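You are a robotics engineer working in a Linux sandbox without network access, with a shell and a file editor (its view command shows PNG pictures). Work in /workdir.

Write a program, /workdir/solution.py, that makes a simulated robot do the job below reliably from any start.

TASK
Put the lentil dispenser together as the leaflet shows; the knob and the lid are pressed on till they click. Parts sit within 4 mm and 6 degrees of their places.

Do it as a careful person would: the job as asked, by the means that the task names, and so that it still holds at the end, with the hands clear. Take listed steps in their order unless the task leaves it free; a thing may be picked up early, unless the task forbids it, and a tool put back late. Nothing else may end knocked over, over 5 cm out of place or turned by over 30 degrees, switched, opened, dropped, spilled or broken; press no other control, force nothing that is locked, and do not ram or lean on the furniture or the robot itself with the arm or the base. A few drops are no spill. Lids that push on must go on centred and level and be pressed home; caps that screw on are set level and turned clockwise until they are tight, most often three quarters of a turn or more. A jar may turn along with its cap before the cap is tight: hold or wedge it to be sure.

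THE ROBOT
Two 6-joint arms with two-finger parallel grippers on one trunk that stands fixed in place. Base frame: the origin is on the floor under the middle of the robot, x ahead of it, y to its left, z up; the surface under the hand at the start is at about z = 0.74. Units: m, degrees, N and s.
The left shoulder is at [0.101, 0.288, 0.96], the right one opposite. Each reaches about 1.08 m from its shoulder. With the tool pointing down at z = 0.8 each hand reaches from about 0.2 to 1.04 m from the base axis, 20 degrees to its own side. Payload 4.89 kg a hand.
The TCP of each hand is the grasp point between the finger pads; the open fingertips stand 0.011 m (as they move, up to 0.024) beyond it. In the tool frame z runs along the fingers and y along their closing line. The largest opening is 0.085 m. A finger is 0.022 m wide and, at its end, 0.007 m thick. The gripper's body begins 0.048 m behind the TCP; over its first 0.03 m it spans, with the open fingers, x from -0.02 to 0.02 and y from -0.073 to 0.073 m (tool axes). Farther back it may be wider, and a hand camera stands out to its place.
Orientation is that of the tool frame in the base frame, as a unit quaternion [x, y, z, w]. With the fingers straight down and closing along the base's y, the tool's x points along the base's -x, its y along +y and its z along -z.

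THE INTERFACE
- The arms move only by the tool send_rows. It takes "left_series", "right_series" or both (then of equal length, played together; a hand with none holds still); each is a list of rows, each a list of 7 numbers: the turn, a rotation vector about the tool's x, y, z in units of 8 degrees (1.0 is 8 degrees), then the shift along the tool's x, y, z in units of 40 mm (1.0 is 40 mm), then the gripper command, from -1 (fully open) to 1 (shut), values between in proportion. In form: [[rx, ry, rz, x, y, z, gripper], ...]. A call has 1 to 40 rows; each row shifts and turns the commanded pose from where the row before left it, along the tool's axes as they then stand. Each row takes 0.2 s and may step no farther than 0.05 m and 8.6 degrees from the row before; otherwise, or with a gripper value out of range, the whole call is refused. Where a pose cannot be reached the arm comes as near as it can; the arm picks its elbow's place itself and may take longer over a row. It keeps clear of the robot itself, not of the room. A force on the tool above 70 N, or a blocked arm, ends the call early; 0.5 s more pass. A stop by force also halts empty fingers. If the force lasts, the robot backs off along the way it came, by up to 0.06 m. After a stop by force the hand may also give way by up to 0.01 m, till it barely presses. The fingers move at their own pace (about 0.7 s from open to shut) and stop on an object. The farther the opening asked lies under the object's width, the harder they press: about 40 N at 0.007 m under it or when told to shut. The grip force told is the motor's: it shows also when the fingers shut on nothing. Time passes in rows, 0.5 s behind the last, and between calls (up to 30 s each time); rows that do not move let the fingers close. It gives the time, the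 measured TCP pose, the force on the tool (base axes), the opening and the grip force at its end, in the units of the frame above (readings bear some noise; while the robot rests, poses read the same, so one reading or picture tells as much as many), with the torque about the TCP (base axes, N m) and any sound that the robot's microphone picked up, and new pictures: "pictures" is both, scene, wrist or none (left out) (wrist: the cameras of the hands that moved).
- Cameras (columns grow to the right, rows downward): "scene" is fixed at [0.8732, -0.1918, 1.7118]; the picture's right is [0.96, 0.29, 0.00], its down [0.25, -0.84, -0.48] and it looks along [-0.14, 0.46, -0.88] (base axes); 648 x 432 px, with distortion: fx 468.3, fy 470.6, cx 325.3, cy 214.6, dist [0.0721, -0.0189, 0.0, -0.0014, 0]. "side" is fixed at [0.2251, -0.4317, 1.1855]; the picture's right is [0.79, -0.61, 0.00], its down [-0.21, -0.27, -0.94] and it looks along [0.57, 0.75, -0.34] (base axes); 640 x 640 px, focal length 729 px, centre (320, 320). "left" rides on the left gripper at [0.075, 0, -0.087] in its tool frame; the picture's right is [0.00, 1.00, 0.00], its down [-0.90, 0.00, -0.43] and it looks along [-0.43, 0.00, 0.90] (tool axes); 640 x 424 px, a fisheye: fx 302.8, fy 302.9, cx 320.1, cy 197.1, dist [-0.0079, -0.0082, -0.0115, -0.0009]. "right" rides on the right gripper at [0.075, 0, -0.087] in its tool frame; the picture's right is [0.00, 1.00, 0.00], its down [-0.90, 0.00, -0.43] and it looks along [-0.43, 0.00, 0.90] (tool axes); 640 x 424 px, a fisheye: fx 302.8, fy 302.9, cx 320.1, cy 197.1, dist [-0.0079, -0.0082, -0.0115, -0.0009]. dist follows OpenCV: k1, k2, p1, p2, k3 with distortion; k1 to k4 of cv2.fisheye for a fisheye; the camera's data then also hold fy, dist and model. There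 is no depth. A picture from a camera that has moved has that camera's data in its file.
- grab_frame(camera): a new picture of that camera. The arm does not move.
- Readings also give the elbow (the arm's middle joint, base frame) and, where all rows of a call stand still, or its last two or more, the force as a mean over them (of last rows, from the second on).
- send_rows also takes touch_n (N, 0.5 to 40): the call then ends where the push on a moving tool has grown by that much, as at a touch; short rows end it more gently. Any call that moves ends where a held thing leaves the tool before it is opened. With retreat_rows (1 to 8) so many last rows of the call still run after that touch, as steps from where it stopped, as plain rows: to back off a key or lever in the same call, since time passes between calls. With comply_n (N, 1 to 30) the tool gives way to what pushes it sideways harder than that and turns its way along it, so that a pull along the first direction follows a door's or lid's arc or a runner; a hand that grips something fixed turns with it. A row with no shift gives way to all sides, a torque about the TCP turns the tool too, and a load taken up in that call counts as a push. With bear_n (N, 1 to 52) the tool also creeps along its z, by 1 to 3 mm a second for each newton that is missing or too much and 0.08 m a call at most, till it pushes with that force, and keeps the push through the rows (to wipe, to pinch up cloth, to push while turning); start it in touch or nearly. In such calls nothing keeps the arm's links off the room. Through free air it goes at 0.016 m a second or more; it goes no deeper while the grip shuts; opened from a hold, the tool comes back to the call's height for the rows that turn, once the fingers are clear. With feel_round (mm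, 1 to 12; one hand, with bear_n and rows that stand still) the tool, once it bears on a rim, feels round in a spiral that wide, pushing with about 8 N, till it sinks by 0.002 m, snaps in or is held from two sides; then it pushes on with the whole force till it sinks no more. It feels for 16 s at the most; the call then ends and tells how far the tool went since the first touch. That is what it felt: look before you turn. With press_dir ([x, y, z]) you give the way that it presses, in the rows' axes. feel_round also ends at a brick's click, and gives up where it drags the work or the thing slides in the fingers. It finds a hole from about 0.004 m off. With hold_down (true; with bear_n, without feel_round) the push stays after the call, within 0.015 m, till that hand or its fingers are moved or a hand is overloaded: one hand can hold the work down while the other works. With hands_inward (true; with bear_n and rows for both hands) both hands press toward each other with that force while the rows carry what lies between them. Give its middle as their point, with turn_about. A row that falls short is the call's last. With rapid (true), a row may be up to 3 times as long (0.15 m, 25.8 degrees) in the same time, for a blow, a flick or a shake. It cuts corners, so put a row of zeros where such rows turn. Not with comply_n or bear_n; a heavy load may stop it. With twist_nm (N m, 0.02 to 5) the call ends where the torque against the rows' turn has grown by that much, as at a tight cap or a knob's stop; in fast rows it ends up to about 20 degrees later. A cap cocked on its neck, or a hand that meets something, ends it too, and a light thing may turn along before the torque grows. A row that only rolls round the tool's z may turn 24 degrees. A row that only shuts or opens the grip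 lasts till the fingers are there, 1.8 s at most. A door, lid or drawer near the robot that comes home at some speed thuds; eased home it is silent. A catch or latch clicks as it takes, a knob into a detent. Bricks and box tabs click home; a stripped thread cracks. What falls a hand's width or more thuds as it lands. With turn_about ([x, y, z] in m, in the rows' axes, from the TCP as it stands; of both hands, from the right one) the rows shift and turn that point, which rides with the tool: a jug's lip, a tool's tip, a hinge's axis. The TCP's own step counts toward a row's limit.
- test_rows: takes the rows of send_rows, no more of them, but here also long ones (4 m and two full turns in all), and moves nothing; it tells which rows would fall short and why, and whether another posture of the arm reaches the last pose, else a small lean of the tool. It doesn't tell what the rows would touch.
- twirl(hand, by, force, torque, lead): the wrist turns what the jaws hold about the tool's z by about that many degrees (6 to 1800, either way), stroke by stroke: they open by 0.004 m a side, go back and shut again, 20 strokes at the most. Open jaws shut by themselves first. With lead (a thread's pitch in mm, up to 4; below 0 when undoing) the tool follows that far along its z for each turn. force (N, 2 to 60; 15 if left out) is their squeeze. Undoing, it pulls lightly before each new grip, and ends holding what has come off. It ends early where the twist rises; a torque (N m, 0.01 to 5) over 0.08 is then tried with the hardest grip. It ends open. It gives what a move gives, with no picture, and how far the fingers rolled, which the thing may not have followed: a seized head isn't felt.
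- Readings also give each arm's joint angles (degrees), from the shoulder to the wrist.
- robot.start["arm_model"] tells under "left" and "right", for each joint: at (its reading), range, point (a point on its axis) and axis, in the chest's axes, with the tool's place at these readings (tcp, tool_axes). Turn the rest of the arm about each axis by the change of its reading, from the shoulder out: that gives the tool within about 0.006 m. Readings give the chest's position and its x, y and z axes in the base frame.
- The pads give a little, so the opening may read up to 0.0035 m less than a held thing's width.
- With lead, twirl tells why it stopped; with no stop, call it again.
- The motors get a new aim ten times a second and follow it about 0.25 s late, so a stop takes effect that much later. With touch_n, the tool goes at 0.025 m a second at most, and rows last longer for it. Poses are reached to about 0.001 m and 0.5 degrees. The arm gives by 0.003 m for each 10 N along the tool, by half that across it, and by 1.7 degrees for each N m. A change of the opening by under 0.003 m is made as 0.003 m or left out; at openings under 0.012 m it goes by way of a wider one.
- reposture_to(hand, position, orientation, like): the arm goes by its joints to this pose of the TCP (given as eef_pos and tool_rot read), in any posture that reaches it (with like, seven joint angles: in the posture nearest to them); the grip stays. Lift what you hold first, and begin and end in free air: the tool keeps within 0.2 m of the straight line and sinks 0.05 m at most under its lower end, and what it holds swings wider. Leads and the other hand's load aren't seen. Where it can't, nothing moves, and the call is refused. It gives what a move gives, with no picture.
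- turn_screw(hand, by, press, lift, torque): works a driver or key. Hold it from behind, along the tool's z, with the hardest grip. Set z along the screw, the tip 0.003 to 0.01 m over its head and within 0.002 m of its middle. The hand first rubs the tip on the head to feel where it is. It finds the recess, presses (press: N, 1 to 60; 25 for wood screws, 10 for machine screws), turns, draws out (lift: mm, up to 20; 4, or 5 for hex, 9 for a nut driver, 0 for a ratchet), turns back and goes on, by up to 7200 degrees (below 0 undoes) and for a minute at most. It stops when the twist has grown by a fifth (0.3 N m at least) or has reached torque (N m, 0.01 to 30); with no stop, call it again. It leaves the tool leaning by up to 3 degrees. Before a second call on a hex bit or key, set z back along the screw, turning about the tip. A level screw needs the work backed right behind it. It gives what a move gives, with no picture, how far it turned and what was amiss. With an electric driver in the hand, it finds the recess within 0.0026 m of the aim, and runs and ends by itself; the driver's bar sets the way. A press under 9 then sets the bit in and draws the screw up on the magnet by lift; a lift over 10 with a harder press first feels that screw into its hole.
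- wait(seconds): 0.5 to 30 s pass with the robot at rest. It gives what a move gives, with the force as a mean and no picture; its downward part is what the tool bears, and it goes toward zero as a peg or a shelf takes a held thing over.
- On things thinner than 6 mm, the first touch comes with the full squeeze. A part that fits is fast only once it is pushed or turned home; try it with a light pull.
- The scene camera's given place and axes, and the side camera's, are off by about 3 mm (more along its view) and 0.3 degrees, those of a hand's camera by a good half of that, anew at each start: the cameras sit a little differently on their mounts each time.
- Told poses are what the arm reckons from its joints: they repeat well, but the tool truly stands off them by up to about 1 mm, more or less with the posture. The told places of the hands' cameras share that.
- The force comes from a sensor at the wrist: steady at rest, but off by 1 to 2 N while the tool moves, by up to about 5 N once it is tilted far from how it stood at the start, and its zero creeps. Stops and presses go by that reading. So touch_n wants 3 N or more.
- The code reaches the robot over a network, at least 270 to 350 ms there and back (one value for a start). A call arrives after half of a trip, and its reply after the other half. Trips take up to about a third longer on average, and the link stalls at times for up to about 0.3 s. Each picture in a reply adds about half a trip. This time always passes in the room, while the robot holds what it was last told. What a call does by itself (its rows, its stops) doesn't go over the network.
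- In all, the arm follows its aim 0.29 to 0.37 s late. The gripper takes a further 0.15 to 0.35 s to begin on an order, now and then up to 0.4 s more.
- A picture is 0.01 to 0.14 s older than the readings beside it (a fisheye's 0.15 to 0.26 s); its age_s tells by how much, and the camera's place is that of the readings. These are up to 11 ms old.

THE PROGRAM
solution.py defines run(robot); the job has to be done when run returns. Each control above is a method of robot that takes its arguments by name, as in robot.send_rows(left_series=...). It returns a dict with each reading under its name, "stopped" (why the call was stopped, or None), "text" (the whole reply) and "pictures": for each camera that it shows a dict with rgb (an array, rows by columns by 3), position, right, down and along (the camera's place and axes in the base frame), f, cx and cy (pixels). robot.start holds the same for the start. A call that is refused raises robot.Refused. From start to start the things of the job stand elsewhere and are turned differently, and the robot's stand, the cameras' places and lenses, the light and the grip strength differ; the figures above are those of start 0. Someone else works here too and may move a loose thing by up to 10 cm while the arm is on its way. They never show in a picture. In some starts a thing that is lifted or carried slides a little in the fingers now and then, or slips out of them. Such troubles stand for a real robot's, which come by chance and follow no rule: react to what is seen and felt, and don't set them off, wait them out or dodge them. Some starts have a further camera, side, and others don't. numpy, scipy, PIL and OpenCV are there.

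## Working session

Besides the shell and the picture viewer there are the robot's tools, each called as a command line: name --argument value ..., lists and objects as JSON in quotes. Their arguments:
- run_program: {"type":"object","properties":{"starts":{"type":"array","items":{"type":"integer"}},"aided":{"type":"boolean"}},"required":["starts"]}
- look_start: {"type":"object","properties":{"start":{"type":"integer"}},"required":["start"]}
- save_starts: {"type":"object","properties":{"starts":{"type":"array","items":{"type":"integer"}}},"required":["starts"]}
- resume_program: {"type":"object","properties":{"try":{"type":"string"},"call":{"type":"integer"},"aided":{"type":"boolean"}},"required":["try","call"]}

Start 0 reads:
t: 0.0
left_eef_pos: [0.5573, 0.4339, 1.0828]
left_tool_rot: [0.0, 1.0, 0.0, 0.0]
left_contact_force: [0.0, 0.0, 0.0]
left_wrist_torque: [0.0, 0.0, 0.0]
left_finger_gap: 0.0851
left_grip_force: 0.0
left_joint angles: [-17.2, -1.1, 0.0, 99.9, 98.8, 90.0, -17.3]
left_elbow: [0.054, 0.4111, 1.3851]
right_eef_pos: [0.61, -0.0904, 1.0625]
right_tool_rot: [0.002, 1.0, -0.002, 0.0]
right_contact_force: [0.0, 0.0, 0.0]
right_wrist_torque: [0.0, 0.0, 0.0]
right_finger_gap: 0.0851
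right_grip_force: 0.1
right_joint angles: [19.0, 19.2, 0.0, 79.1, 98.3, 90.3, 19.2]
right_elbow: [0.19, -0.3681, 1.3611]
chest position: [0.0, 0.0, 0.96]
chest axes: [[1.0, -0.0004, 0.0], [0.0004, 1.0, 0.0], [0.0, 0.0, 1.0]]
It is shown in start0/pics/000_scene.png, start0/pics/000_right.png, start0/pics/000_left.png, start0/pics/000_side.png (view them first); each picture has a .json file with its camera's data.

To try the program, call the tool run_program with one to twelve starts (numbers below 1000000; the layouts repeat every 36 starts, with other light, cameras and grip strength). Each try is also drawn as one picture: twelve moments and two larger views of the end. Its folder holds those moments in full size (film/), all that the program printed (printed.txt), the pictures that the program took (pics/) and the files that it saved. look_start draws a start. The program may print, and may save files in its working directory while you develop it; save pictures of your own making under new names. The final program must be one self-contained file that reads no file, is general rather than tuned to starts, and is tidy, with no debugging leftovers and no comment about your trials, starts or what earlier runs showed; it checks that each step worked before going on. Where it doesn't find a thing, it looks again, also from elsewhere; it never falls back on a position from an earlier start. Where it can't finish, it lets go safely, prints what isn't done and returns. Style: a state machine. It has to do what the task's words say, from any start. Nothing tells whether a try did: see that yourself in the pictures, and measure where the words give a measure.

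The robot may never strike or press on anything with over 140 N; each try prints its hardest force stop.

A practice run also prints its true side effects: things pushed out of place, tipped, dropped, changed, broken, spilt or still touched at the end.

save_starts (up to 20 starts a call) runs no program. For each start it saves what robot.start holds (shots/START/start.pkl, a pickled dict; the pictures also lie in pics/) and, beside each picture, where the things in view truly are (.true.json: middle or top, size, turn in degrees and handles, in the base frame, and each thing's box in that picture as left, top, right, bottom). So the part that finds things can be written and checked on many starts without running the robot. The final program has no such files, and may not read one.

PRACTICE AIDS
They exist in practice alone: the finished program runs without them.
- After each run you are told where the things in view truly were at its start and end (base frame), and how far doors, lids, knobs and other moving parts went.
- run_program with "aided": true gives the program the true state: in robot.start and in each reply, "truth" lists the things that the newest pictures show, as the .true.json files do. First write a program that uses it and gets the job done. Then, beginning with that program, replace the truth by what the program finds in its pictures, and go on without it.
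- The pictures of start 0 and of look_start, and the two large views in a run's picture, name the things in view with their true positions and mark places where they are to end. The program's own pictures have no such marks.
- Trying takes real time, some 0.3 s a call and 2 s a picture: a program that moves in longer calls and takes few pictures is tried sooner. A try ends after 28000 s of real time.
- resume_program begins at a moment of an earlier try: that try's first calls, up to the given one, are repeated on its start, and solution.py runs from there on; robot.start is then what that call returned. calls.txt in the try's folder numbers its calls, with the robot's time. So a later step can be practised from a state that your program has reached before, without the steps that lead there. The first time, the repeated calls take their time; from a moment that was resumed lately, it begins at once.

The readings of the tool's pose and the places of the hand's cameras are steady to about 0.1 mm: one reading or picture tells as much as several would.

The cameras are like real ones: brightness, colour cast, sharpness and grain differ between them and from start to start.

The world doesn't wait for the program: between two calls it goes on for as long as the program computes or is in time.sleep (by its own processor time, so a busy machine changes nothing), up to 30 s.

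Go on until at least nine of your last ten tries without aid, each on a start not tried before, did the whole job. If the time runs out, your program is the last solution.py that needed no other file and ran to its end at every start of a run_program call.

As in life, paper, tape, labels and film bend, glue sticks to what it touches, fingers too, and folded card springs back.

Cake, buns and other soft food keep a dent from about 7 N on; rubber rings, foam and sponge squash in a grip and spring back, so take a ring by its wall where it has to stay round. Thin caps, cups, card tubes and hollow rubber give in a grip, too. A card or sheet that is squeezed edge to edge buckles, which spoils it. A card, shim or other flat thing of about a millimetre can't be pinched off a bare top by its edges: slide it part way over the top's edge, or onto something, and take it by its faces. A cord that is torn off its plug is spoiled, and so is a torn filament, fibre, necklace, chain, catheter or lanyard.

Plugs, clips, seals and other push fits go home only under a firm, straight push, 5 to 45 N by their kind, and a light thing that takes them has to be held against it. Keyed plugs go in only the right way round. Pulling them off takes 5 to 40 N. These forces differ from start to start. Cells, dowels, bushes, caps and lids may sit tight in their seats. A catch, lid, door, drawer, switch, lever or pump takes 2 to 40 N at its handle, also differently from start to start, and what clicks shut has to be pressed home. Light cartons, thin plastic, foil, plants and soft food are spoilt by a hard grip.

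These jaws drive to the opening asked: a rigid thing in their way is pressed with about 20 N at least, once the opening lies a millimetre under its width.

```bash
cd /workdir; ls -laR . | head -50; cat start0/pics/*.json; nproc; free -g; python3 -c "import cv2, scipy, numpy, sys; print(cv2.__version__, scipy.__version__, numpy.__version__, sys.version)"
```

```text
.:
total 16
drwxr-xr-x  4 agent agent 4096 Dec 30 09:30 .
drwxr-xr-x 22 root  root  4096 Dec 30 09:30 ..
drwxr-xr-x  2 agent agent 4096 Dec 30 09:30 pics
drwxr-xr-x  3 agent agent 4096 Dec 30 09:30 start0

./pics:
total 8
drwxr-xr-x 2 agent agent 4096 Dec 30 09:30 .
drwxr-xr-x 4 agent agent 4096 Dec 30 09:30 ..

./start0:
total 12
drwxr-xr-x 3 agent agent 4096 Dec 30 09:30 .
drwxr-xr-x 4 agent agent 4096 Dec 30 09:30 ..
drwxr-xr-x 2 agent agent 4096 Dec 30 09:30 pics

./start0/pics:
total 1852
drwxr-xr-x 2 agent agent   4096 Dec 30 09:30 .
drwxr-xr-x 3 agent agent   4096 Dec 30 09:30 ..
-rw-r--r-- 1 agent agent    270 Jan  1  1970 000_left.json
-rw-r--r-- 1 agent agent 399970 Jan  1  1970 000_left.png
-rw-r--r-- 1 agent agent    277 Jan  1  1970 000_right.json
-rw-r--r-- 1 agent agent 377455 Jan  1  1970 000_right.png
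-rw-r--r-- 1 agent agent    273 Jan  1  1970 000_scene.json
-rw-r--r-- 1 agent agent 411242 Jan  1  1970 000_scene.png
-rw-r--r-- 1 agent agent    197 Jan  1  1970 000_side.json
-rw-r--r-- 1 agent agent 675499 Jan  1  1970 000_side.png
{"position": [0.4817, 0.4337, 1.1705], "right": [-0.0001, 1.0, 0.0003], "down": [0.9021, -0.0, 0.4314], "along": [0.4314, 0.0003, -0.9021], "f": 302.8, "cx": 320.1, "cy": 197.1, "fy": 302.9, "dist": [-0.0079, -0.0082, -0.0115, -0.0009], "model": "fisheye", "age_s": 0.2}{"position": [0.5356, -0.0911, 1.1499], "right": [0.0025, 1.0, -0.0044], "down": [0.9016, -0.0004, 0.4325], "along": [0.4325, -0.0051, -0.9016], "f": 302.8, "cx": 320.1, "cy": 197.1, "fy": 302.9, "dist": [-0.0079, -0.0082, -0.0115, -0.0009], "model": "fisheye", "age_s": 0.184}{"position": [0.8732, -0.1918, 1.7118], "right": [0.958, 0.2868, 0.0], "down": [0.2512, -0.8393, -0.4822], "along": [-0.1383, 0.4619, -0.8761], "f": 468.3, "cx": 325.3, "cy": 214.6, "fy": 470.6, "dist": [0.0721, -0.0189, 0.0, -0.0014, 0], "model": "radial", "age_s": 0.019}{"position": [0.2251, -0.4317, 1.1855], "right": [0.7928, -0.6095, 0.0], "down": [-0.2072, -0.2695, -0.9404], "along": [0.5732, 0.7455, -0.34], "f": 729.3, "cx": 320.0, "cy": 320.0, "age_s": 0.033}2
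               total        used        free      shared  buff/cache   available
Mem:               3           0           3           0           0           3
Swap:              0           0           0
4.12.0 1.16.1 2.3.5 3.13.15 (main, Aug  5 2026, 12:25:43) [GCC 15.3.0]
```

View /workdir/start0/pics/000_scene.png

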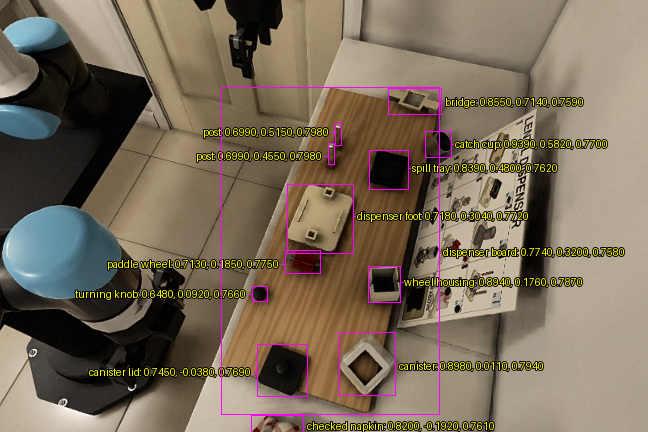

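View /workdir/start0/pics/000_right.png

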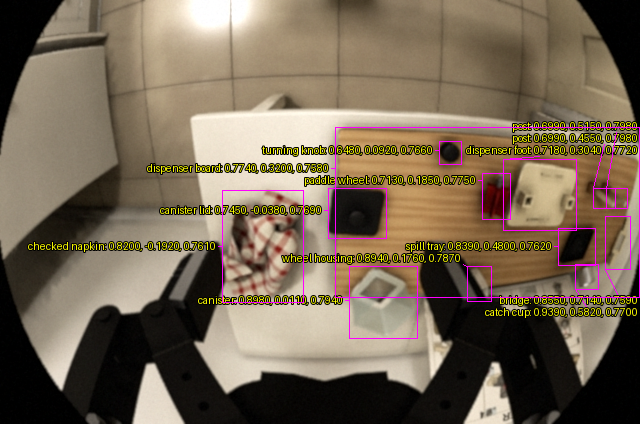

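View /workdir/start0/pics/000_left.png

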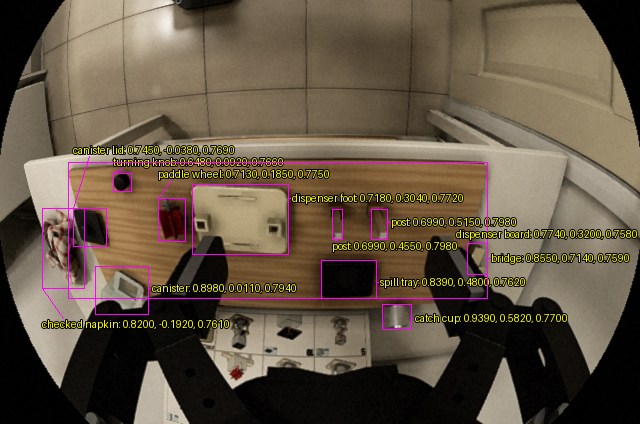

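View /workdir/start0/pics/000_side.png

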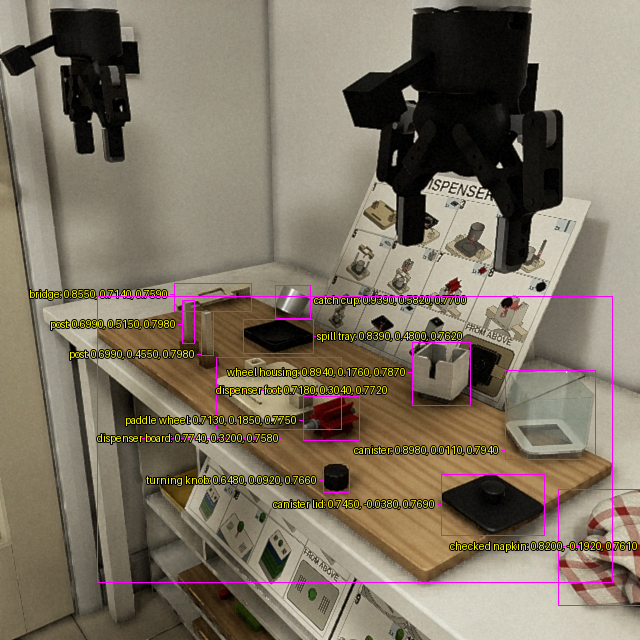

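save_starts --starts '[0,1,2,3,4,5,6,7,8,9,10,11,12,13,14,15,16,17,18,19]'

```text
shots/0: start.pkl, pics/000_scene.true.json, pics/000_right.true.json, pics/000_left.true.json, pics/000_side.true.json
shots/1: start.pkl, pics/000_scene.true.json, pics/000_right.true.json, pics/000_left.true.json, pics/000_side.true.json
shots/2: start.pkl, pics/000_scene.true.json, pics/000_right.true.json, pics/000_left.true.json, pics/000_side.true.json
shots/3: start.pkl, pics/000_scene.true.json, pics/000_right.true.json, pics/000_left.true.json, pics/000_side.true.json
shots/4: start.pkl, pics/000_scene.true.json, pics/000_right.true.json, pics/000_left.true.json, pics/000_side.true.json
shots/5: start.pkl, pics/000_scene.true.json, pics/000_right.true.json, pics/000_left.true.json, pics/000_side.true.json
shots/6: start.pkl, pics/000_scene.true.json, pics/000_right.true.json, pics/000_left.true.json, pics/000_side.true.json
shots/7: start.pkl, pics/000_scene.true.json, pics/000_right.true.json, pics/000_left.true.json, pics/000_side.true.json
shots/8: start.pkl, pics/000_scene.true.json, pics/000_right.true.json, pics/000_left.true.json, pics/000_side.true.json
shots/9: start.pkl, pics/000_scene.true.json, pics/000_right.true.json, pics/000_left.true.json, pics/000_side.true.json
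shots/10: start.pkl, pics/000_scene.true.json, pics/000_right.true.json, pics/000_left.true.json, pics/000_side.true.json
shots/11: start.pkl, pics/000_scene.true.json, pics/000_right.true.json, pics/000_left.true.json, pics/000_side.true.json
shots/12: start.pkl, pics/000_scene.true.json, pics/000_right.true.json, pics/000_left.true.json, pics/000_side.true.json
shots/13: start.pkl, pics/000_scene.true.json, pics/000_right.true.json, pics/000_left.true.json, pics/000_side.true.json
shots/14: start.pkl, pics/000_scene.true.json, pics/000_right.true.json, pics/000_left.true.json, pics/000_side.true.json
shots/15: start.pkl, pics/000_scene.true.json, pics/000_right.true.json, pics/000_left.true.json, pics/000_side.true.json
shots/16: start.pkl, pics/000_scene.true.json, pics/000_right.true.json, pics/000_left.true.json, pics/000_side.true.json
shots/17: start.pkl, pics/000_scene.true.json, pics/000_right.true.json, pics/000_left.true.json, pics/000_side.true.json
shots/18: start.pkl, pics/000_scene.true.json, pics/000_right.true.json, pics/000_left.true.json, pics/000_side.true.json
shots/19: start.pkl, pics/000_scene.true.json, pics/000_right.true.json, pics/000_left.true.json, pics/000_side.true.json
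```

```bash
cd /workdir; ls shots/0 shots/0/pics; cat shots/0/pics/000_scene.true.json; echo; python3 -c "
import pickle
d=pickle.load(open('shots/0/start.pkl','rb'))
for k,v in d.items():
    if k=='pictures':
        for c,p in v.items(): print(c,{a:(b.shape if a=='rgb' else b) for a,b in p.items()})
    else: print(k,v)
"
```

```text
shots/0:
pics
start.pkl

shots/0/pics:
000_left.json
000_left.png
000_left.true.json
000_right.json
000_right.png
000_right.true.json
000_scene.json
000_scene.png
000_scene.true.json
000_side.json
000_side.png
000_side.true.json
{"time_s": 0.0, "things": [{"name": "dispenser foot", "centre": [0.718, 0.304, 0.772], "size": [0.152, 0.116, 0.032], "yaw": 87.0, "tilt": 0, "foot_top_z": [0.756, 0.788], "box": [287, 184, 353, 253]}, {"name": "spill tray", "centre": [0.839, 0.48, 0.762], "size": [0.092, 0.08, 0.013], "yaw": -90.0, "tilt": 0, "foot_top_z": [0.756, 0.769], "box": [369, 150, 408, 189]}, {"name": "catch cup", "centre": [0.939, 0.582, 0.77], "size": [0.053, 0.054, 0.042], "yaw": 113.0, "tilt": 35, "foot_top_z": [0.732, 0.808], "box": [425, 131, 451, 157]}, {"name": "post", "centre": [0.699, 0.455, 0.798], "size": [0.01, 0.01, 0.084], "yaw": -90.0, "tilt": 0, "foot_top_z": [0.756, 0.84], "box": [328, 143, 334, 164]}, {"name": "post", "centre": [0.699, 0.515, 0.798], "size": [0.01, 0.01, 0.084], "yaw": -90.0, "tilt": 0, "foot_top_z": [0.756, 0.84], "box": [335, 123, 341, 145]}, {"name": "bridge", "centre": [0.855, 0.714, 0.759], "size": [0.14, 0.063, 0.02], "yaw": -13.0, "tilt": 8, "foot_top_z": [0.74, 0.779], "box": [388, 88, 441, 114]}, {"name": "wheel housing", "centre": [0.894, 0.176, 0.787], "size": [0.056, 0.056, 0.062], "yaw": 110.0, "tilt": 0, "foot_top_z": [0.756, 0.818], "box": [368, 266, 400, 302]}, {"name": "paddle wheel",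 "centre": [0.713, 0.185, 0.775], "size": [0.042, 0.038, 0.076], "yaw": -90.0, "tilt": 90, "foot_top_z": [0.756, 0.794], "box": [285, 250, 320, 273]}, {"name": "canister", "centre": [0.898, 0.011, 0.794], "size": [0.076, 0.076, 0.076], "yaw": 58.0, "tilt": 0, "foot_top_z": [0.756, 0.832], "box": [339, 332, 395, 395]}, {"name": "turning knob", "centre": [0.648, 0.092, 0.766], "size": [0.028, 0.028, 0.02], "yaw": -94.0, "tilt": 0, "foot_top_z": [0.756, 0.776], "box": [252, 286, 267, 301]}, {"name": "canister lid", "centre": [0.745, -0.038, 0.769], "size": [0.077, 0.077, 0.027], "yaw": 175.0, "tilt": 0, "foot_top_z": [0.756, 0.783], "box": [257, 344, 307, 396]}, {"name": "checked napkin", "centre": [0.82, -0.192, 0.761], "corners": [[0.855, -0.293, 0.741], [0.945, -0.241, 0.743], [0.74, -0.122, 0.744], [0.717, -0.17, 0.742]], "top_z": 0.801, "own_corners": [[0.827, -0.147, 0.741], [0.717, -0.17, 0.742], [0.845, -0.2, 0.78], [0.909, -0.246, 0.741]], "lies_open": 0.27, "box": [251, 415, 303, 433]}, {"name": "dispenser board", "centre": [0.774, 0.32, 0.758], "size": [0.77, 0.3, 0.036], "yaw": -90.0, "tilt": 0, "foot_top_z": [0.74, 0.776], "box": [221, 87, 439, 414]}]}
stopped None
text t: 0.0
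left_eef_pos: [0.5573, 0.4339, 1.0828]
left_tool_rot: [0.0, 1.0, 0.0, 0.0]
left_contact_force: [0.0, 0.0, 0.0]
left_wrist_torque: [0.0, 0.0, 0.0]
left_finger_gap: 0.0851
left_grip_force: 0.0
left_joint angles: [-17.2, -1.1, 0.0, 99.9, 98.8, 90.0, -17.3]
left_elbow: [0.054, 0.4111, 1.3851]
right_eef_pos: [0.61, -0.0904, 1.0625]
right_tool_rot: [0.002, 1.0, -0.002, 0.0]
right_contact_force: [0.0, 0.0, 0.0]
right_wrist_torque: [0.0, 0.0, 0.0]
right_finger_gap: 0.0851
right_grip_force: 0.1
right_joint angles: [19.0, 19.2, 0.0, 79.1, 98.3, 90.3, 19.2]
right_elbow: [0.19, -0.3681, 1.3611]
chest position: [0.0, 0.0, 0.96]
chest axes: [[1.0, -0.0004, 0.0], [0.0004, 1.0, 0.0], [0.0, 0.0, 1.0]]
t 0.0
left_eef_pos [0.5573, 0.4339, 1.0828]
left_tool_rot [0.0, 1.0, 0.0, 0.0]
left_contact_force [0.0, 0.0, 0.0]
left_wrist_torque [0.0, 0.0, 0.0]
left_finger_gap 0.0851
left_grip_force 0.0
left_joint angles [-17.2, -1.1, 0.0, 99.9, 98.8, 90.0, -17.3]
left_elbow [0.054, 0.4111, 1.3851]
right_eef_pos [0.61, -0.0904, 1.0625]
right_tool_rot [0.002, 1.0, -0.002, 0.0]
right_contact_force [0.0, 0.0, 0.0]
right_wrist_torque [0.0, 0.0, 0.0]
right_finger_gap 0.0851
right_grip_force 0.1
right_joint angles [19.0, 19.2, 0.0, 79.1, 98.3, 90.3, 19.2]
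right_elbow [0.19, -0.3681, 1.3611]
chest position [0.0, 0.0, 0.96]
chest axes [[1.0, -0.0004, 0.0], [0.0004, 1.0, 0.0], [0.0, 0.0, 1.0]]
scene {'position': array([ 0.8732, -0.1918,  1.7118]), 'right': array([0.958 , 0.2868, 0.    ]), 'down': array([ 0.2512, -0.8393, -0.4822]), 'along': array([-0.1383,  0.4619, -0.8761]), 'f': 468.3, 'cx': 325.3, 'cy': 214.6, 'fy': 470.6, 'dist': array([ 0.0721, -0.0189,  0.    , -0.0014,  0.    ]), 'model': 'radial', 'age_s': 0.019, 'rgb': (432, 648, 3)}
right {'position': array([ 0.5356, -0.0911,  1.1499]), 'right': array([ 0.0025,  1.    , -0.0044]), 'down': array([ 9.016e-01, -4.000e-04,  4.325e-01]), 'along': array([ 0.4325, -0.0051, -0.9016]), 'f': 302.8, 'cx': 320.1, 'cy': 197.1, 'fy': 302.9, 'dist': array([-0.0079, -0.0082, -0.0115, -0.0009]), 'model': 'fisheye', 'age_s': 0.184, 'rgb': (424, 640, 3)}
left {'position': array([0.4817, 0.4337, 1.1705]), 'right': array([-1.e-04,  1.e+00,  3.e-04]), 'down': array([ 0.9021, -0.    ,  0.4314]), 'along': array([ 4.314e-01,  3.000e-04, -9.021e-01]), 'f': 302.8, 'cx': 320.1, 'cy': 197.1, 'fy': 302.9, 'dist': array([-0.0079, -0.0082, -0.0115, -0.0009]), 'model': 'fisheye', 'age_s': 0.2, 'rgb': (424, 640, 3)}
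side {'position': array([ 0.2251, -0.4317,  1.1855]), 'right': array([ 0.7928, -0.6095,  0.    ]), 'down': array([-0.2072, -0.2695, -0.9404]), 'along': array([ 0.5732,  0.7455, -0.34  ]), 'f': 729.3, 'cx': 320.0, 'cy': 320.0, 'age_s': 0.033, 'rgb': (640, 640, 3)}
arm_model {'left': {'at': [-17.23, -1.12, 0.0, 99.92, 98.78, 90.02, -17.25], 'range': [[-170.0, 170.0], [-95.0, 112.0], [0.0, 0.0], [2.0, 164.0], [-66.0, 273.0], [-170.0, 170.0], [-175.0, 175.0]], 'point': [[0.06, 0.42, 0.0], [0.1009, 0.2882, 0.0], [0.1009, 0.2882, 0.0], [0.0541, 0.4108, 0.4249], [0.4241, 0.5256, 0.3649], [0.4617, 0.4043, 0.3649], [0.5572, 0.434, 0.2649]], 'axis': [[0.0, 0.0, -1.0], [-0.2963, 0.9551, 0.0], [0.0, 0.0, 0.0], [-0.2963, 0.9551, 0.0], [0.2963, -0.9551, 0.0], [0.9551, 0.2963, -0.0003], [0.0004, -0.0002, 1.0]], 'slides': [False, False, False, False, False, False, False], 'tcp': [0.5572, 0.434, 0.1229], 'tool_axes': [[-1.0, 0.0003, 0.0004], [0.0003, 1.0, 0.0002], [-0.0004, 0.0002, -1.0]]}, 'right': {'at': [19.0, 19.21, 0.0, 79.14, 98.3, 90.27, 19.16], 'range': [[-170.0, 170.0], [-95.0, 112.0], [0.0, 0.0], [2.0, 164.0], [-66.0, 273.0], [-170.0, 170.0], [-175.0, 175.0]], 'point': [[0.06, -0.42, 0.0], [0.0151, -0.2895, 0.0], [0.0151, -0.2895, 0.0], [0.1899, -0.3679, 0.4013], [0.5567, -0.2416, 0.3444], [0.5153, -0.1215, 0.3444], [0.6099, -0.0894, 0.2443]], 'axis': [[0.0, 0.0, 1.0], [-0.3256, 0.9455, 0.0], [0.0, 0.0, 0.0], [-0.3256, 0.9455, 0.0], [0.3256, -0.9455, 0.0], [-0.9455, -0.3256, 0.0009], [0.0006, -0.0047, -1.0]], 'slides': [False, False, False, False, False, False, False], 'tcp': [0.61, -0.0901, 0.1023], 'tool_axes': [[-1.0, 0.0028, -0.0007], [0.0028, 1.0, -0.0047], [0.0006, -0.0047, -1.0]]}}
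```

save_starts --starts '[20,21,22,23,24,25,26,27,28,29,30,31,32,33,34,35]'

```text
shots/20: start.pkl, pics/000_scene.true.json, pics/000_right.true.json, pics/000_left.true.json, pics/000_side.true.json
shots/21: start.pkl, pics/000_scene.true.json, pics/000_right.true.json, pics/000_left.true.json, pics/000_side.true.json
shots/22: start.pkl, pics/000_scene.true.json, pics/000_right.true.json, pics/000_left.true.json, pics/000_side.true.json
shots/23: start.pkl, pics/000_scene.true.json, pics/000_right.true.json, pics/000_left.true.json, pics/000_side.true.json
shots/24: start.pkl, pics/000_scene.true.json, pics/000_right.true.json, pics/000_left.true.json, pics/000_side.true.json
shots/25: start.pkl, pics/000_scene.true.json, pics/000_right.true.json, pics/000_left.true.json, pics/000_side.true.json
shots/26: start.pkl, pics/000_scene.true.json, pics/000_right.true.json, pics/000_left.true.json, pics/000_side.true.json
shots/27: start.pkl, pics/000_scene.true.json, pics/000_right.true.json, pics/000_left.true.json, pics/000_side.true.json
shots/28: start.pkl, pics/000_scene.true.json, pics/000_right.true.json, pics/000_left.true.json, pics/000_side.true.json
shots/29: start.pkl, pics/000_scene.true.json, pics/000_right.true.json, pics/000_left.true.json, pics/000_side.true.json
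shots/30: start.pkl, pics/000_scene.true.json, pics/000_right.true.json, pics/000_left.true.json, pics/000_side.true.json
shots/31: start.pkl, pics/000_scene.true.json, pics/000_right.true.json, pics/000_left.true.json, pics/000_side.true.json
shots/32: start.pkl, pics/000_scene.true.json, pics/000_right.true.json, pics/000_left.true.json, pics/000_side.true.json
shots/33: start.pkl, pics/000_scene.true.json, pics/000_right.true.json, pics/000_left.true.json, pics/000_side.true.json
shots/34: start.pkl, pics/000_scene.true.json, pics/000_right.true.json, pics/000_left.true.json, pics/000_side.true.json
shots/35: start.pkl, pics/000_scene.true.json, pics/000_right.true.json, pics/000_left.true.json, pics/000_side.true.json
```

```bash
cd /workdir; mkdir -p tmp; cat > tools_dump.py <<'E'
import json,pickle,glob,sys
import numpy as np
for s in range(36):
    d=pickle.load(open(f'shots/{s}/start.pkl','rb'))
    T={}
    for f in glob.glob(f'shots/{s}/pics/*.true.json'):
        for t in json.load(open(f))['things']:
            T[(t['name'],tuple(t['centre']))]=t
    print('==',s,list(d['pictures']),d['left_eef_pos'],d['right_eef_pos'],d['chest position'], d['pictures']['scene']['position'])
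    if s<int(sys.argv[1]):
      for k,t in sorted(T.items()):
        print('   ',t['name'],t['centre'],t.get('size'),t.get('yaw'),t.get('tilt'),t.get('foot_top_z'))
E
python3 tools_dump.py 8
python3 -c "
import pickle,cv2,numpy as np
ims=[]
for s in range(36):
    d=pickle.load(open(f'shots/{s}/start.pkl','rb'))
    im=d['pictures']['scene']['rgb'][:,:,::-1].copy()
    im=cv2.resize(im,(648,432))
    cv2.putText(im,str(s),(10,30),0,1,(0,255,255),2)
    ims.append(im)
for k in range(4):
    cv2.imwrite(f'tmp/scenes{k}.png',np.vstack([np.hstack(ims[k*9+r*3:k*9+r*3+3]) for r in range(3)]))
"
```

```text
== 0 ['scene', 'right', 'left', 'side'] [0.5573, 0.4339, 1.0828] [0.61, -0.0904, 1.0625] [0.0, 0.0, 0.96] [ 0.8732 -0.1918  1.7118]
    bridge [0.855, 0.714, 0.759] [0.14, 0.063, 0.02] -13.0 8 [0.74, 0.779]
    canister [0.898, 0.011, 0.794] [0.076, 0.076, 0.076] 58.0 0 [0.756, 0.832]
    canister lid [0.745, -0.038, 0.769] [0.077, 0.077, 0.027] 175.0 0 [0.756, 0.783]
    catch cup [0.939, 0.582, 0.77] [0.053, 0.054, 0.042] 113.0 35 [0.732, 0.808]
    checked napkin [0.82, -0.192, 0.761] None None None None
    dispenser board [0.774, 0.32, 0.758] [0.77, 0.3, 0.036] -90.0 0 [0.74, 0.776]
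    dispenser foot [0.718, 0.304, 0.772] [0.152, 0.116, 0.032] 87.0 0 [0.756, 0.788]
    paddle wheel [0.713, 0.185, 0.775] [0.042, 0.038, 0.076] -90.0 90 [0.756, 0.794]
    post [0.699, 0.455, 0.798] [0.01, 0.01, 0.084] -90.0 0 [0.756, 0.84]
    post [0.699, 0.515, 0.798] [0.01, 0.01, 0.084] -90.0 0 [0.756, 0.84]
    spill tray [0.839, 0.48, 0.762] [0.092, 0.08, 0.013] -90.0 0 [0.756, 0.769]
    turning knob [0.648, 0.092, 0.766] [0.028, 0.028, 0.02] -94.0 0 [0.756, 0.776]
    wheel housing [0.894, 0.176, 0.787] [0.056, 0.056, 0.062] 110.0 0 [0.756, 0.818]
== 1 ['scene', 'right', 'left', 'side'] [0.5406, 0.4453, 1.0184] [0.5606, 0.0058, 1.0922] [-0.0001, -0.0001, 0.96] [ 0.8288 -0.2669  1.6828]
    bridge [0.88, 0.655, 0.766] [0.14, 0.063, 0.02] 159.0 0 [0.756, 0.776]
    canister [0.838, -0.011, 0.794] [0.076, 0.076, 0.076] 91.0 0 [0.756, 0.832]
    canister lid [0.702, -0.038, 0.769] [0.077, 0.077, 0.027] 10.0 0 [0.756, 0.783]
    catch cup [0.679, 0.674, 0.777] [0.053, 0.054, 0.042] 118.0 0 [0.756, 0.798]
    dispenser board [0.774, 0.32, 0.758] [0.77, 0.3, 0.036] -90.0 0 [0.74, 0.776]
    dispenser foot [0.719, 0.321, 0.772] [0.152, 0.116, 0.032] 113.0 0 [0.756, 0.788]
    paddle wheel [0.713, 0.185, 0.775] [0.042, 0.038, 0.076] -90.0 90 [0.756, 0.794]
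    post [0.699, 0.455, 0.798] [0.01, 0.01, 0.084] -90.0 0 [0.756, 0.84]
    post [0.699, 0.515, 0.798] [0.01, 0.01, 0.084] -90.0 0 [0.756, 0.84]
    spill tray [0.839, 0.48, 0.762] [0.092, 0.08, 0.013] -90.0 0 [0.756, 0.769]
    turning knob [0.922, 0.033, 0.766] [0.028, 0.028, 0.02] 110.0 0 [0.756, 0.776]
    wheel housing [0.886, 0.17, 0.787] [0.056, 0.056, 0.062] 103.0 0 [0.756, 0.818]
== 2 ['scene', 'right', 'left', 'side'] [0.3196, 0.7155, 1.0197] [0.5571, -0.0603, 1.0572] [-0.0, -0.0002, 0.9599] [ 0.5364 -0.3787  1.6686]
    bridge [0.932, 0.691, 0.759] [0.14, 0.063, 0.02] -175.0 8 [0.74, 0.779]
    canister [0.741, 0.018, 0.794] [0.076, 0.076, 0.076] -96.0 0 [0.756, 0.832]
    canister lid [0.877, -0.052, 0.769] [0.077, 0.077, 0.027] -46.0 0 [0.756, 0.783]
    catch cup [0.732, 0.679, 0.777] [0.053, 0.054, 0.042] 158.0 0 [0.756, 0.798]
    dispenser foot [0.824, 0.32, 0.772] [0.152, 0.116, 0.032] -90.0 0 [0.756, 0.788]
    door [0.25, 0.972, 0.999] None None None None
    door lever [0.539, 0.972, 1.021] None None None None
    paddle wheel [0.763, 0.185, 0.775] [0.042, 0.038, 0.076] -90.0 90 [0.756, 0.794]
    post [0.749, 0.455, 0.798] [0.01, 0.01, 0.084] -90.0 0 [0.756, 0.84]
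    post [0.749, 0.515, 0.798] [0.01, 0.01, 0.084] -90.0 0 [0.756, 0.84]
    spill tray [0.893, 0.461, 0.762] [0.092, 0.08, 0.013] -18.0 0 [0.756, 0.769]
    turning knob [0.916, 0.049, 0.766] [0.028, 0.028, 0.02] 175.0 0 [0.756, 0.776]
    wheel housing [0.882, 0.176, 0.787] [0.056, 0.056, 0.062] 61.0 0 [0.756, 0.818]
== 3 ['scene', 'right', 'left', 'side'] [0.5053, 0.5366, 1.0311] [0.4733, -0.0359, 1.1025] [0.0001, -0.0, 0.96] [ 0.502  -0.2381  1.6673]
    bridge [0.838, 0.687, 0.759] [0.14, 0.063, 0.02] -46.0 8 [0.74, 0.779]
    canister [0.833, -0.055, 0.794] [0.076, 0.076, 0.076] -3.0 0 [0.756, 0.832]
    canister lid [0.845, 0.058, 0.769] [0.077, 0.077, 0.027] -88.0 0 [0.756, 0.783]
    catch cup [0.716, 0.663, 0.777] [0.053, 0.054, 0.042] -179.0 0 [0.756, 0.798]
    dispenser board [0.774, 0.32, 0.758] [0.77, 0.3, 0.036] -90.0 0 [0.74, 0.776]
    dispenser foot [0.746, 0.336, 0.772] [0.152, 0.116, 0.032] -80.0 0 [0.756, 0.788]
    door lever [0.489, 0.972, 1.021] None None None None
    paddle wheel [0.713, 0.185, 0.775] [0.042, 0.038, 0.076] -90.0 90 [0.756, 0.794]
    post [0.699, 0.455, 0.798] [0.01, 0.01, 0.084] -90.0 0 [0.756, 0.84]
    post [0.699, 0.515, 0.798] [0.01, 0.01, 0.084] -90.0 0 [0.756, 0.84]
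    spill tray [0.839, 0.48, 0.762] [0.092, 0.08, 0.013] -90.0 0 [0.756, 0.769]
    turning knob [0.677, 0.079, 0.766] [0.028, 0.028, 0.02] -119.0 0 [0.756, 0.776]
    wheel housing [0.826, 0.172, 0.787] [0.056, 0.056, 0.062] 68.0 0 [0.756, 0.818]
== 4 ['scene', 'right', 'left', 'side'] [0.4812, 0.4026, 1.0779] [0.5541, -0.0852, 1.1045] [0.0001, -0.0, 0.96] [0.3663 0.719  1.702 ]
    bridge [0.819, 0.675, 0.759] [0.14, 0.063, 0.02] 88.0 8 [0.74, 0.779]
    canister [0.876, -0.013, 0.794] [0.076, 0.076, 0.076] -137.0 0 [0.756, 0.832]
    canister lid [0.75, -0.015, 0.769] [0.077, 0.077, 0.027] 61.0 0 [0.756, 0.783]
    catch cup [0.99, 0.584, 0.77] [0.053, 0.054, 0.042] 7.0 34 [0.736, 0.804]
    dispenser foot [0.781, 0.34, 0.772] [0.152, 0.116, 0.032] 5.0 0 [0.756, 0.788]
    paddle wheel [0.763, 0.185, 0.775] [0.042, 0.038, 0.076] -90.0 90 [0.756, 0.794]
    post [0.749, 0.455, 0.798] [0.01, 0.01, 0.084] -90.0 0 [0.756, 0.84]
    post [0.749, 0.515, 0.798] [0.01, 0.01, 0.084] -90.0 0 [0.756, 0.84]
    spill tray [0.889, 0.48, 0.762] [0.092, 0.08, 0.013] -90.0 0 [0.756, 0.769]
    turning knob [0.764, 0.075, 0.766] [0.028, 0.028, 0.02] 74.0 0 [0.756, 0.776]
    wheel housing [0.861, 0.165, 0.787] [0.056, 0.056, 0.062] -15.0 0 [0.756, 0.818]
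== 5 ['scene', 'right', 'left', 'side'] [0.3991, 0.4495, 1.09] [0.558, -0.0596, 1.0046] [0.0001, 0.0001, 0.9601] [ 0.6305 -0.3697  1.6338]
    bridge [0.9, 0.653, 0.766] [0.14, 0.063, 0.02] 72.0 0 [0.756, 0.776]
    canister [0.716, 0.111, 0.794] [0.076, 0.076, 0.076] -5.0 0 [0.756, 0.832]
    canister lid [0.666, -0.048, 0.769] [0.077, 0.077, 0.027] -139.0 0 [0.756, 0.783]
    catch cup [0.745, 0.67, 0.777] [0.053, 0.054, 0.042] -54.0 0 [0.756, 0.798]
    checked napkin [0.82, -0.192, 0.761] None None None None
    dispenser foot [0.705, 0.301, 0.772] [0.152, 0.116, 0.032] 97.0 0 [0.756, 0.788]
    paddle wheel [0.713, 0.185, 0.775] [0.042, 0.038, 0.076] -90.0 90 [0.756, 0.794]
    post [0.699, 0.455, 0.798] [0.01, 0.01, 0.084] -90.0 0 [0.756, 0.84]
    post [0.699, 0.515, 0.798] [0.01, 0.01, 0.084] -90.0 0 [0.756, 0.84]
    spill tray [0.782, 0.467, 0.762] [0.092, 0.08, 0.013] 169.0 0 [0.756, 0.769]
    turning knob [0.837, -0.038, 0.766] [0.028, 0.028, 0.02] -78.0 0 [0.756, 0.776]
    wheel housing [0.882, 0.181, 0.787] [0.056, 0.056, 0.062] 105.0 0 [0.756, 0.818]
== 6 ['scene', 'right', 'left', 'side'] [0.5965, 0.4328, 0.9967] [0.5556, -0.074, 1.0417] [-0.0001, 0.0, 0.9597] [ 0.5349 -0.2835  1.6072]
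    bridge [0.984, 0.624, 0.759] [0.14, 0.063, 0.02] -23.0 8 [0.74, 0.779]
    canister [0.921, 0.051, 0.794] [0.076, 0.076, 0.076] -161.0 0 [0.756, 0.832]
    canister lid [0.802, -0.022, 0.769] [0.077, 0.077, 0.027] 149.0 0 [0.756, 0.783]
    catch cup [0.837, 0.618, 0.777] [0.053, 0.054, 0.042] -49.0 0 [0.756, 0.798]
    checked napkin [0.87, -0.192, 0.761] None None None None
    dispenser board [0.824, 0.32, 0.758] [0.77, 0.3, 0.036] -90.0 0 [0.74, 0.776]
    dispenser foot [0.824, 0.32, 0.772] [0.152, 0.116, 0.032] -90.0 0 [0.756, 0.788]
    paddle wheel [0.763, 0.185, 0.775] [0.042, 0.038, 0.076] -90.0 90 [0.756, 0.794]
    post [0.749, 0.455, 0.798] [0.01, 0.01, 0.084] -90.0 0 [0.756, 0.84]
    post [0.749, 0.515, 0.798] [0.01, 0.01, 0.084] -90.0 0 [0.756, 0.84]
    spill tray [0.816, 0.47, 0.762] [0.092, 0.08, 0.013] -103.0 0 [0.756, 0.769]
    turning knob [0.826, 0.103, 0.766] [0.028, 0.028, 0.02] 147.0 0 [0.756, 0.776]
    wheel housing [0.914, 0.189, 0.787] [0.056, 0.056, 0.062] 81.0 0 [0.756, 0.818]
== 7 ['scene', 'right', 'left', 'side'] [0.4551, 0.4212, 1.0654] [0.625, -0.0511, 1.0106] [0.0, 0.0001, 0.96] [ 0.7237 -0.8114  1.5485]
    bridge [0.874, 0.67, 0.759] [0.14, 0.063, 0.02] -114.0 8 [0.74, 0.779]
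    canister [0.841, -0.028, 0.794] [0.076, 0.076, 0.076] -161.0 0 [0.756, 0.832]
    canister lid [0.709, -0.025, 0.769] [0.077, 0.077, 0.027] -7.0 0 [0.756, 0.783]
    catch cup [0.732, 0.671, 0.777] [0.053, 0.054, 0.042] 68.0 0 [0.756, 0.798]
    checked napkin [0.82, -0.192, 0.761] None None None None
    dispenser foot [0.774, 0.32, 0.772] [0.152, 0.116, 0.032] -90.0 0 [0.756, 0.788]
    paddle wheel [0.713, 0.185, 0.775] [0.042, 0.038, 0.076] -90.0 90 [0.756, 0.794]
    post [0.699, 0.455, 0.798] [0.01, 0.01, 0.084] -90.0 0 [0.756, 0.84]
    post [0.699, 0.515, 0.798] [0.01, 0.01, 0.084] -90.0 0 [0.756, 0.84]
    spill tray [0.839, 0.48, 0.762] [0.092, 0.08, 0.013] -90.0 0 [0.756, 0.769]
    turning knob [0.644, 0.085, 0.766] [0.028, 0.028, 0.02] 168.0 0 [0.756, 0.776]
    wheel housing [0.893, 0.206, 0.787] [0.056, 0.056, 0.062] 21.0 0 [0.756, 0.818]
== 8 ['scene', 'right', 'left', 'side'] [0.3153, 0.7214, 1.0062] [0.56, 0.0289, 1.0155] [-0.0003, 0.0, 0.9598] [ 0.594  -0.3296  1.7003]
== 9 ['scene', 'right', 'left', 'side'] [0.4273, 0.4297, 1.0793] [0.6342, -0.066, 0.9984] [-0.0, 0.0, 0.96] [ 0.2978 -0.1066  1.6698]
== 10 ['scene', 'right', 'left', 'side'] [0.5951, 0.4913, 1.0817] [0.5599, -0.0257, 1.0765] [-0.0, -0.0, 0.9599] [ 0.8992 -0.2923  1.5918]
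== 11 ['scene', 'right', 'left', 'side'] [0.4746, 0.5073, 1.0152] [0.5601, -0.0117, 1.0836] [0.0001, -0.0001, 0.96] [ 0.8013 -0.2245  1.6812]
== 12 ['scene', 'right', 'left', 'side'] [0.4745, 0.4336, 1.0415] [0.5574, -0.059, 1.069] [-0.0, -0.0, 0.9602] [ 0.4552 -0.2092  1.7139]
== 13 ['scene', 'right', 'left', 'side'] [0.5407, 0.5233, 1.0376] [0.56, 0.0119, 1.0723] [-0.0, -0.0001, 0.9599] [ 0.8575 -0.4645  1.3873]
== 14 ['scene', 'right', 'left', 'side'] [0.4733, 0.4698, 1.0349] [0.5577, -0.0594, 1.0611] [0.0, -0.0001, 0.9601] [ 0.8196 -0.431   1.4842]
== 15 ['scene', 'right', 'left', 'side'] [0.4295, 0.4842, 1.0279] [0.5571, -0.0643, 1.0441] [0.0001, 0.0, 0.9599] [ 0.7724 -0.2369  1.6938]
== 16 ['scene', 'right', 'left', 'side'] [0.4447, 0.4128, 1.1048] [0.5599, 0.0116, 1.063] [-0.0001, -0.0002, 0.96] [ 0.7898 -0.5359  1.8868]
== 17 ['scene', 'right', 'left', 'side'] [0.6077, 0.4493, 1.0018] [0.559, -0.039, 1.0514] [-0.0001, 0.0, 0.96] [ 0.6561 -0.5477  1.4142]
== 18 ['scene', 'right', 'left', 'side'] [0.5021, 0.4745, 1.0949] [0.56, 0.0122, 1.0415] [-0.0001, 0.0001, 0.9601] [ 0.5001 -0.1604  1.6853]
== 19 ['scene', 'right', 'left', 'side'] [0.6046, 0.4656, 1.0741] [0.5559, -0.0691, 1.0601] [-0.0001, -0.0001, 0.9599] [0.9904 0.7952 1.7186]
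== 20 ['scene', 'right', 'left', 'side'] [0.4974, 0.4481, 1.0246] [0.5577, -0.0568, 1.0495] [-0.0001, -0.0002, 0.9597] [ 0.7681 -0.4954  1.3597]
== 21 ['scene', 'right', 'left', 'side'] [0.4032, 0.5053, 1.0951] [0.558, 0.0482, 1.0419] [-0.0, 0.0001, 0.96] [ 0.8235 -0.2666  1.5429]
== 22 ['scene', 'right', 'left', 'side'] [0.44, 0.3984, 1.0408] [0.554, -0.084, 1.056] [0.0002, 0.0001, 0.9602] [ 0.992  -0.4546  1.4327]
== 23 ['scene', 'right', 'left', 'side'] [0.5104, 0.4206, 1.0429] [0.5602, 0.0016, 1.0476] [0.0, 0.0001, 0.9601] [ 0.9024 -0.332   1.5616]
== 24 ['scene', 'right', 'left', 'side'] [0.6008, 0.5368, 1.0202] [0.5613, 0.0017, 1.0061] [0.0001, 0.0002, 0.96] [ 0.864  -0.4192  1.5245]
== 25 ['scene', 'right', 'left', 'side'] [0.6086, 0.5248, 1.0626] [0.5563, -0.0689, 1.0911] [0.0001, 0.0, 0.9601] [ 0.5691 -0.4543  1.4476]
== 26 ['scene', 'right', 'left', 'side'] [0.3002, 0.724, 1.0866] [0.4742, 0.0142, 1.1021] [0.0, 0.0001, 0.9599] [ 0.4458 -0.4996  1.5054]
== 27 ['scene', 'right', 'left', 'side'] [0.5151, 0.4502, 1.0227] [0.5568, -0.0626, 0.9969] [-0.0001, -0.0001, 0.96] [0.4909 0.8265 1.6933]
== 28 ['scene', 'right', 'left', 'side'] [0.5391, 0.5134, 1.0729] [0.5601, 0.0091, 1.0258] [-0.0001, 0.0002, 0.9598] [ 0.5748 -0.2688  1.634 ]
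== 29 ['scene', 'right', 'left', 'side'] [0.5304, 0.4236, 1.0665] [0.5577, -0.0537, 1.0656] [0.0001, 0.0001, 0.9599] [ 0.8491 -0.936   2.0453]
== 30 ['scene', 'right', 'left', 'side'] [0.4597, 0.4872, 1.0305] [0.5604, 0.0146, 1.0917] [0.0, -0.0001, 0.9601] [0.3707 0.8064 1.6077]
== 31 ['scene', 'right', 'left', 'side'] [0.4169, 0.5143, 1.072] [0.5611, -0.0186, 1.0217] [0.0001, -0.0, 0.9602] [ 0.9449 -0.2234  1.593 ]
== 32 ['scene', 'right', 'left', 'side'] [0.4323, 0.4596, 1.0225] [0.5987, -0.0655, 1.0413] [0.0001, -0.0, 0.96] [ 0.7667 -0.7738  1.6609]
== 33 ['scene', 'right', 'left', 'side'] [0.5756, 0.4652, 1.0652] [0.5595, 0.033, 1.023] [0.0001, -0.0, 0.96] [ 0.6102 -0.5231  1.3834]
== 34 ['scene', 'right', 'left', 'side'] [0.4338, 0.4793, 1.0285] [0.474, 0.012, 1.1033] [-0.0001, 0.0001, 0.9601] [ 0.503  -0.2118  1.7055]
== 35 ['scene', 'right', 'left', 'side'] [0.4985, 0.5112, 1.0574] [0.5552, -0.0757, 1.0937] [0.0, -0.0001, 0.96] [ 1.0772 -0.7065  1.7193]
```

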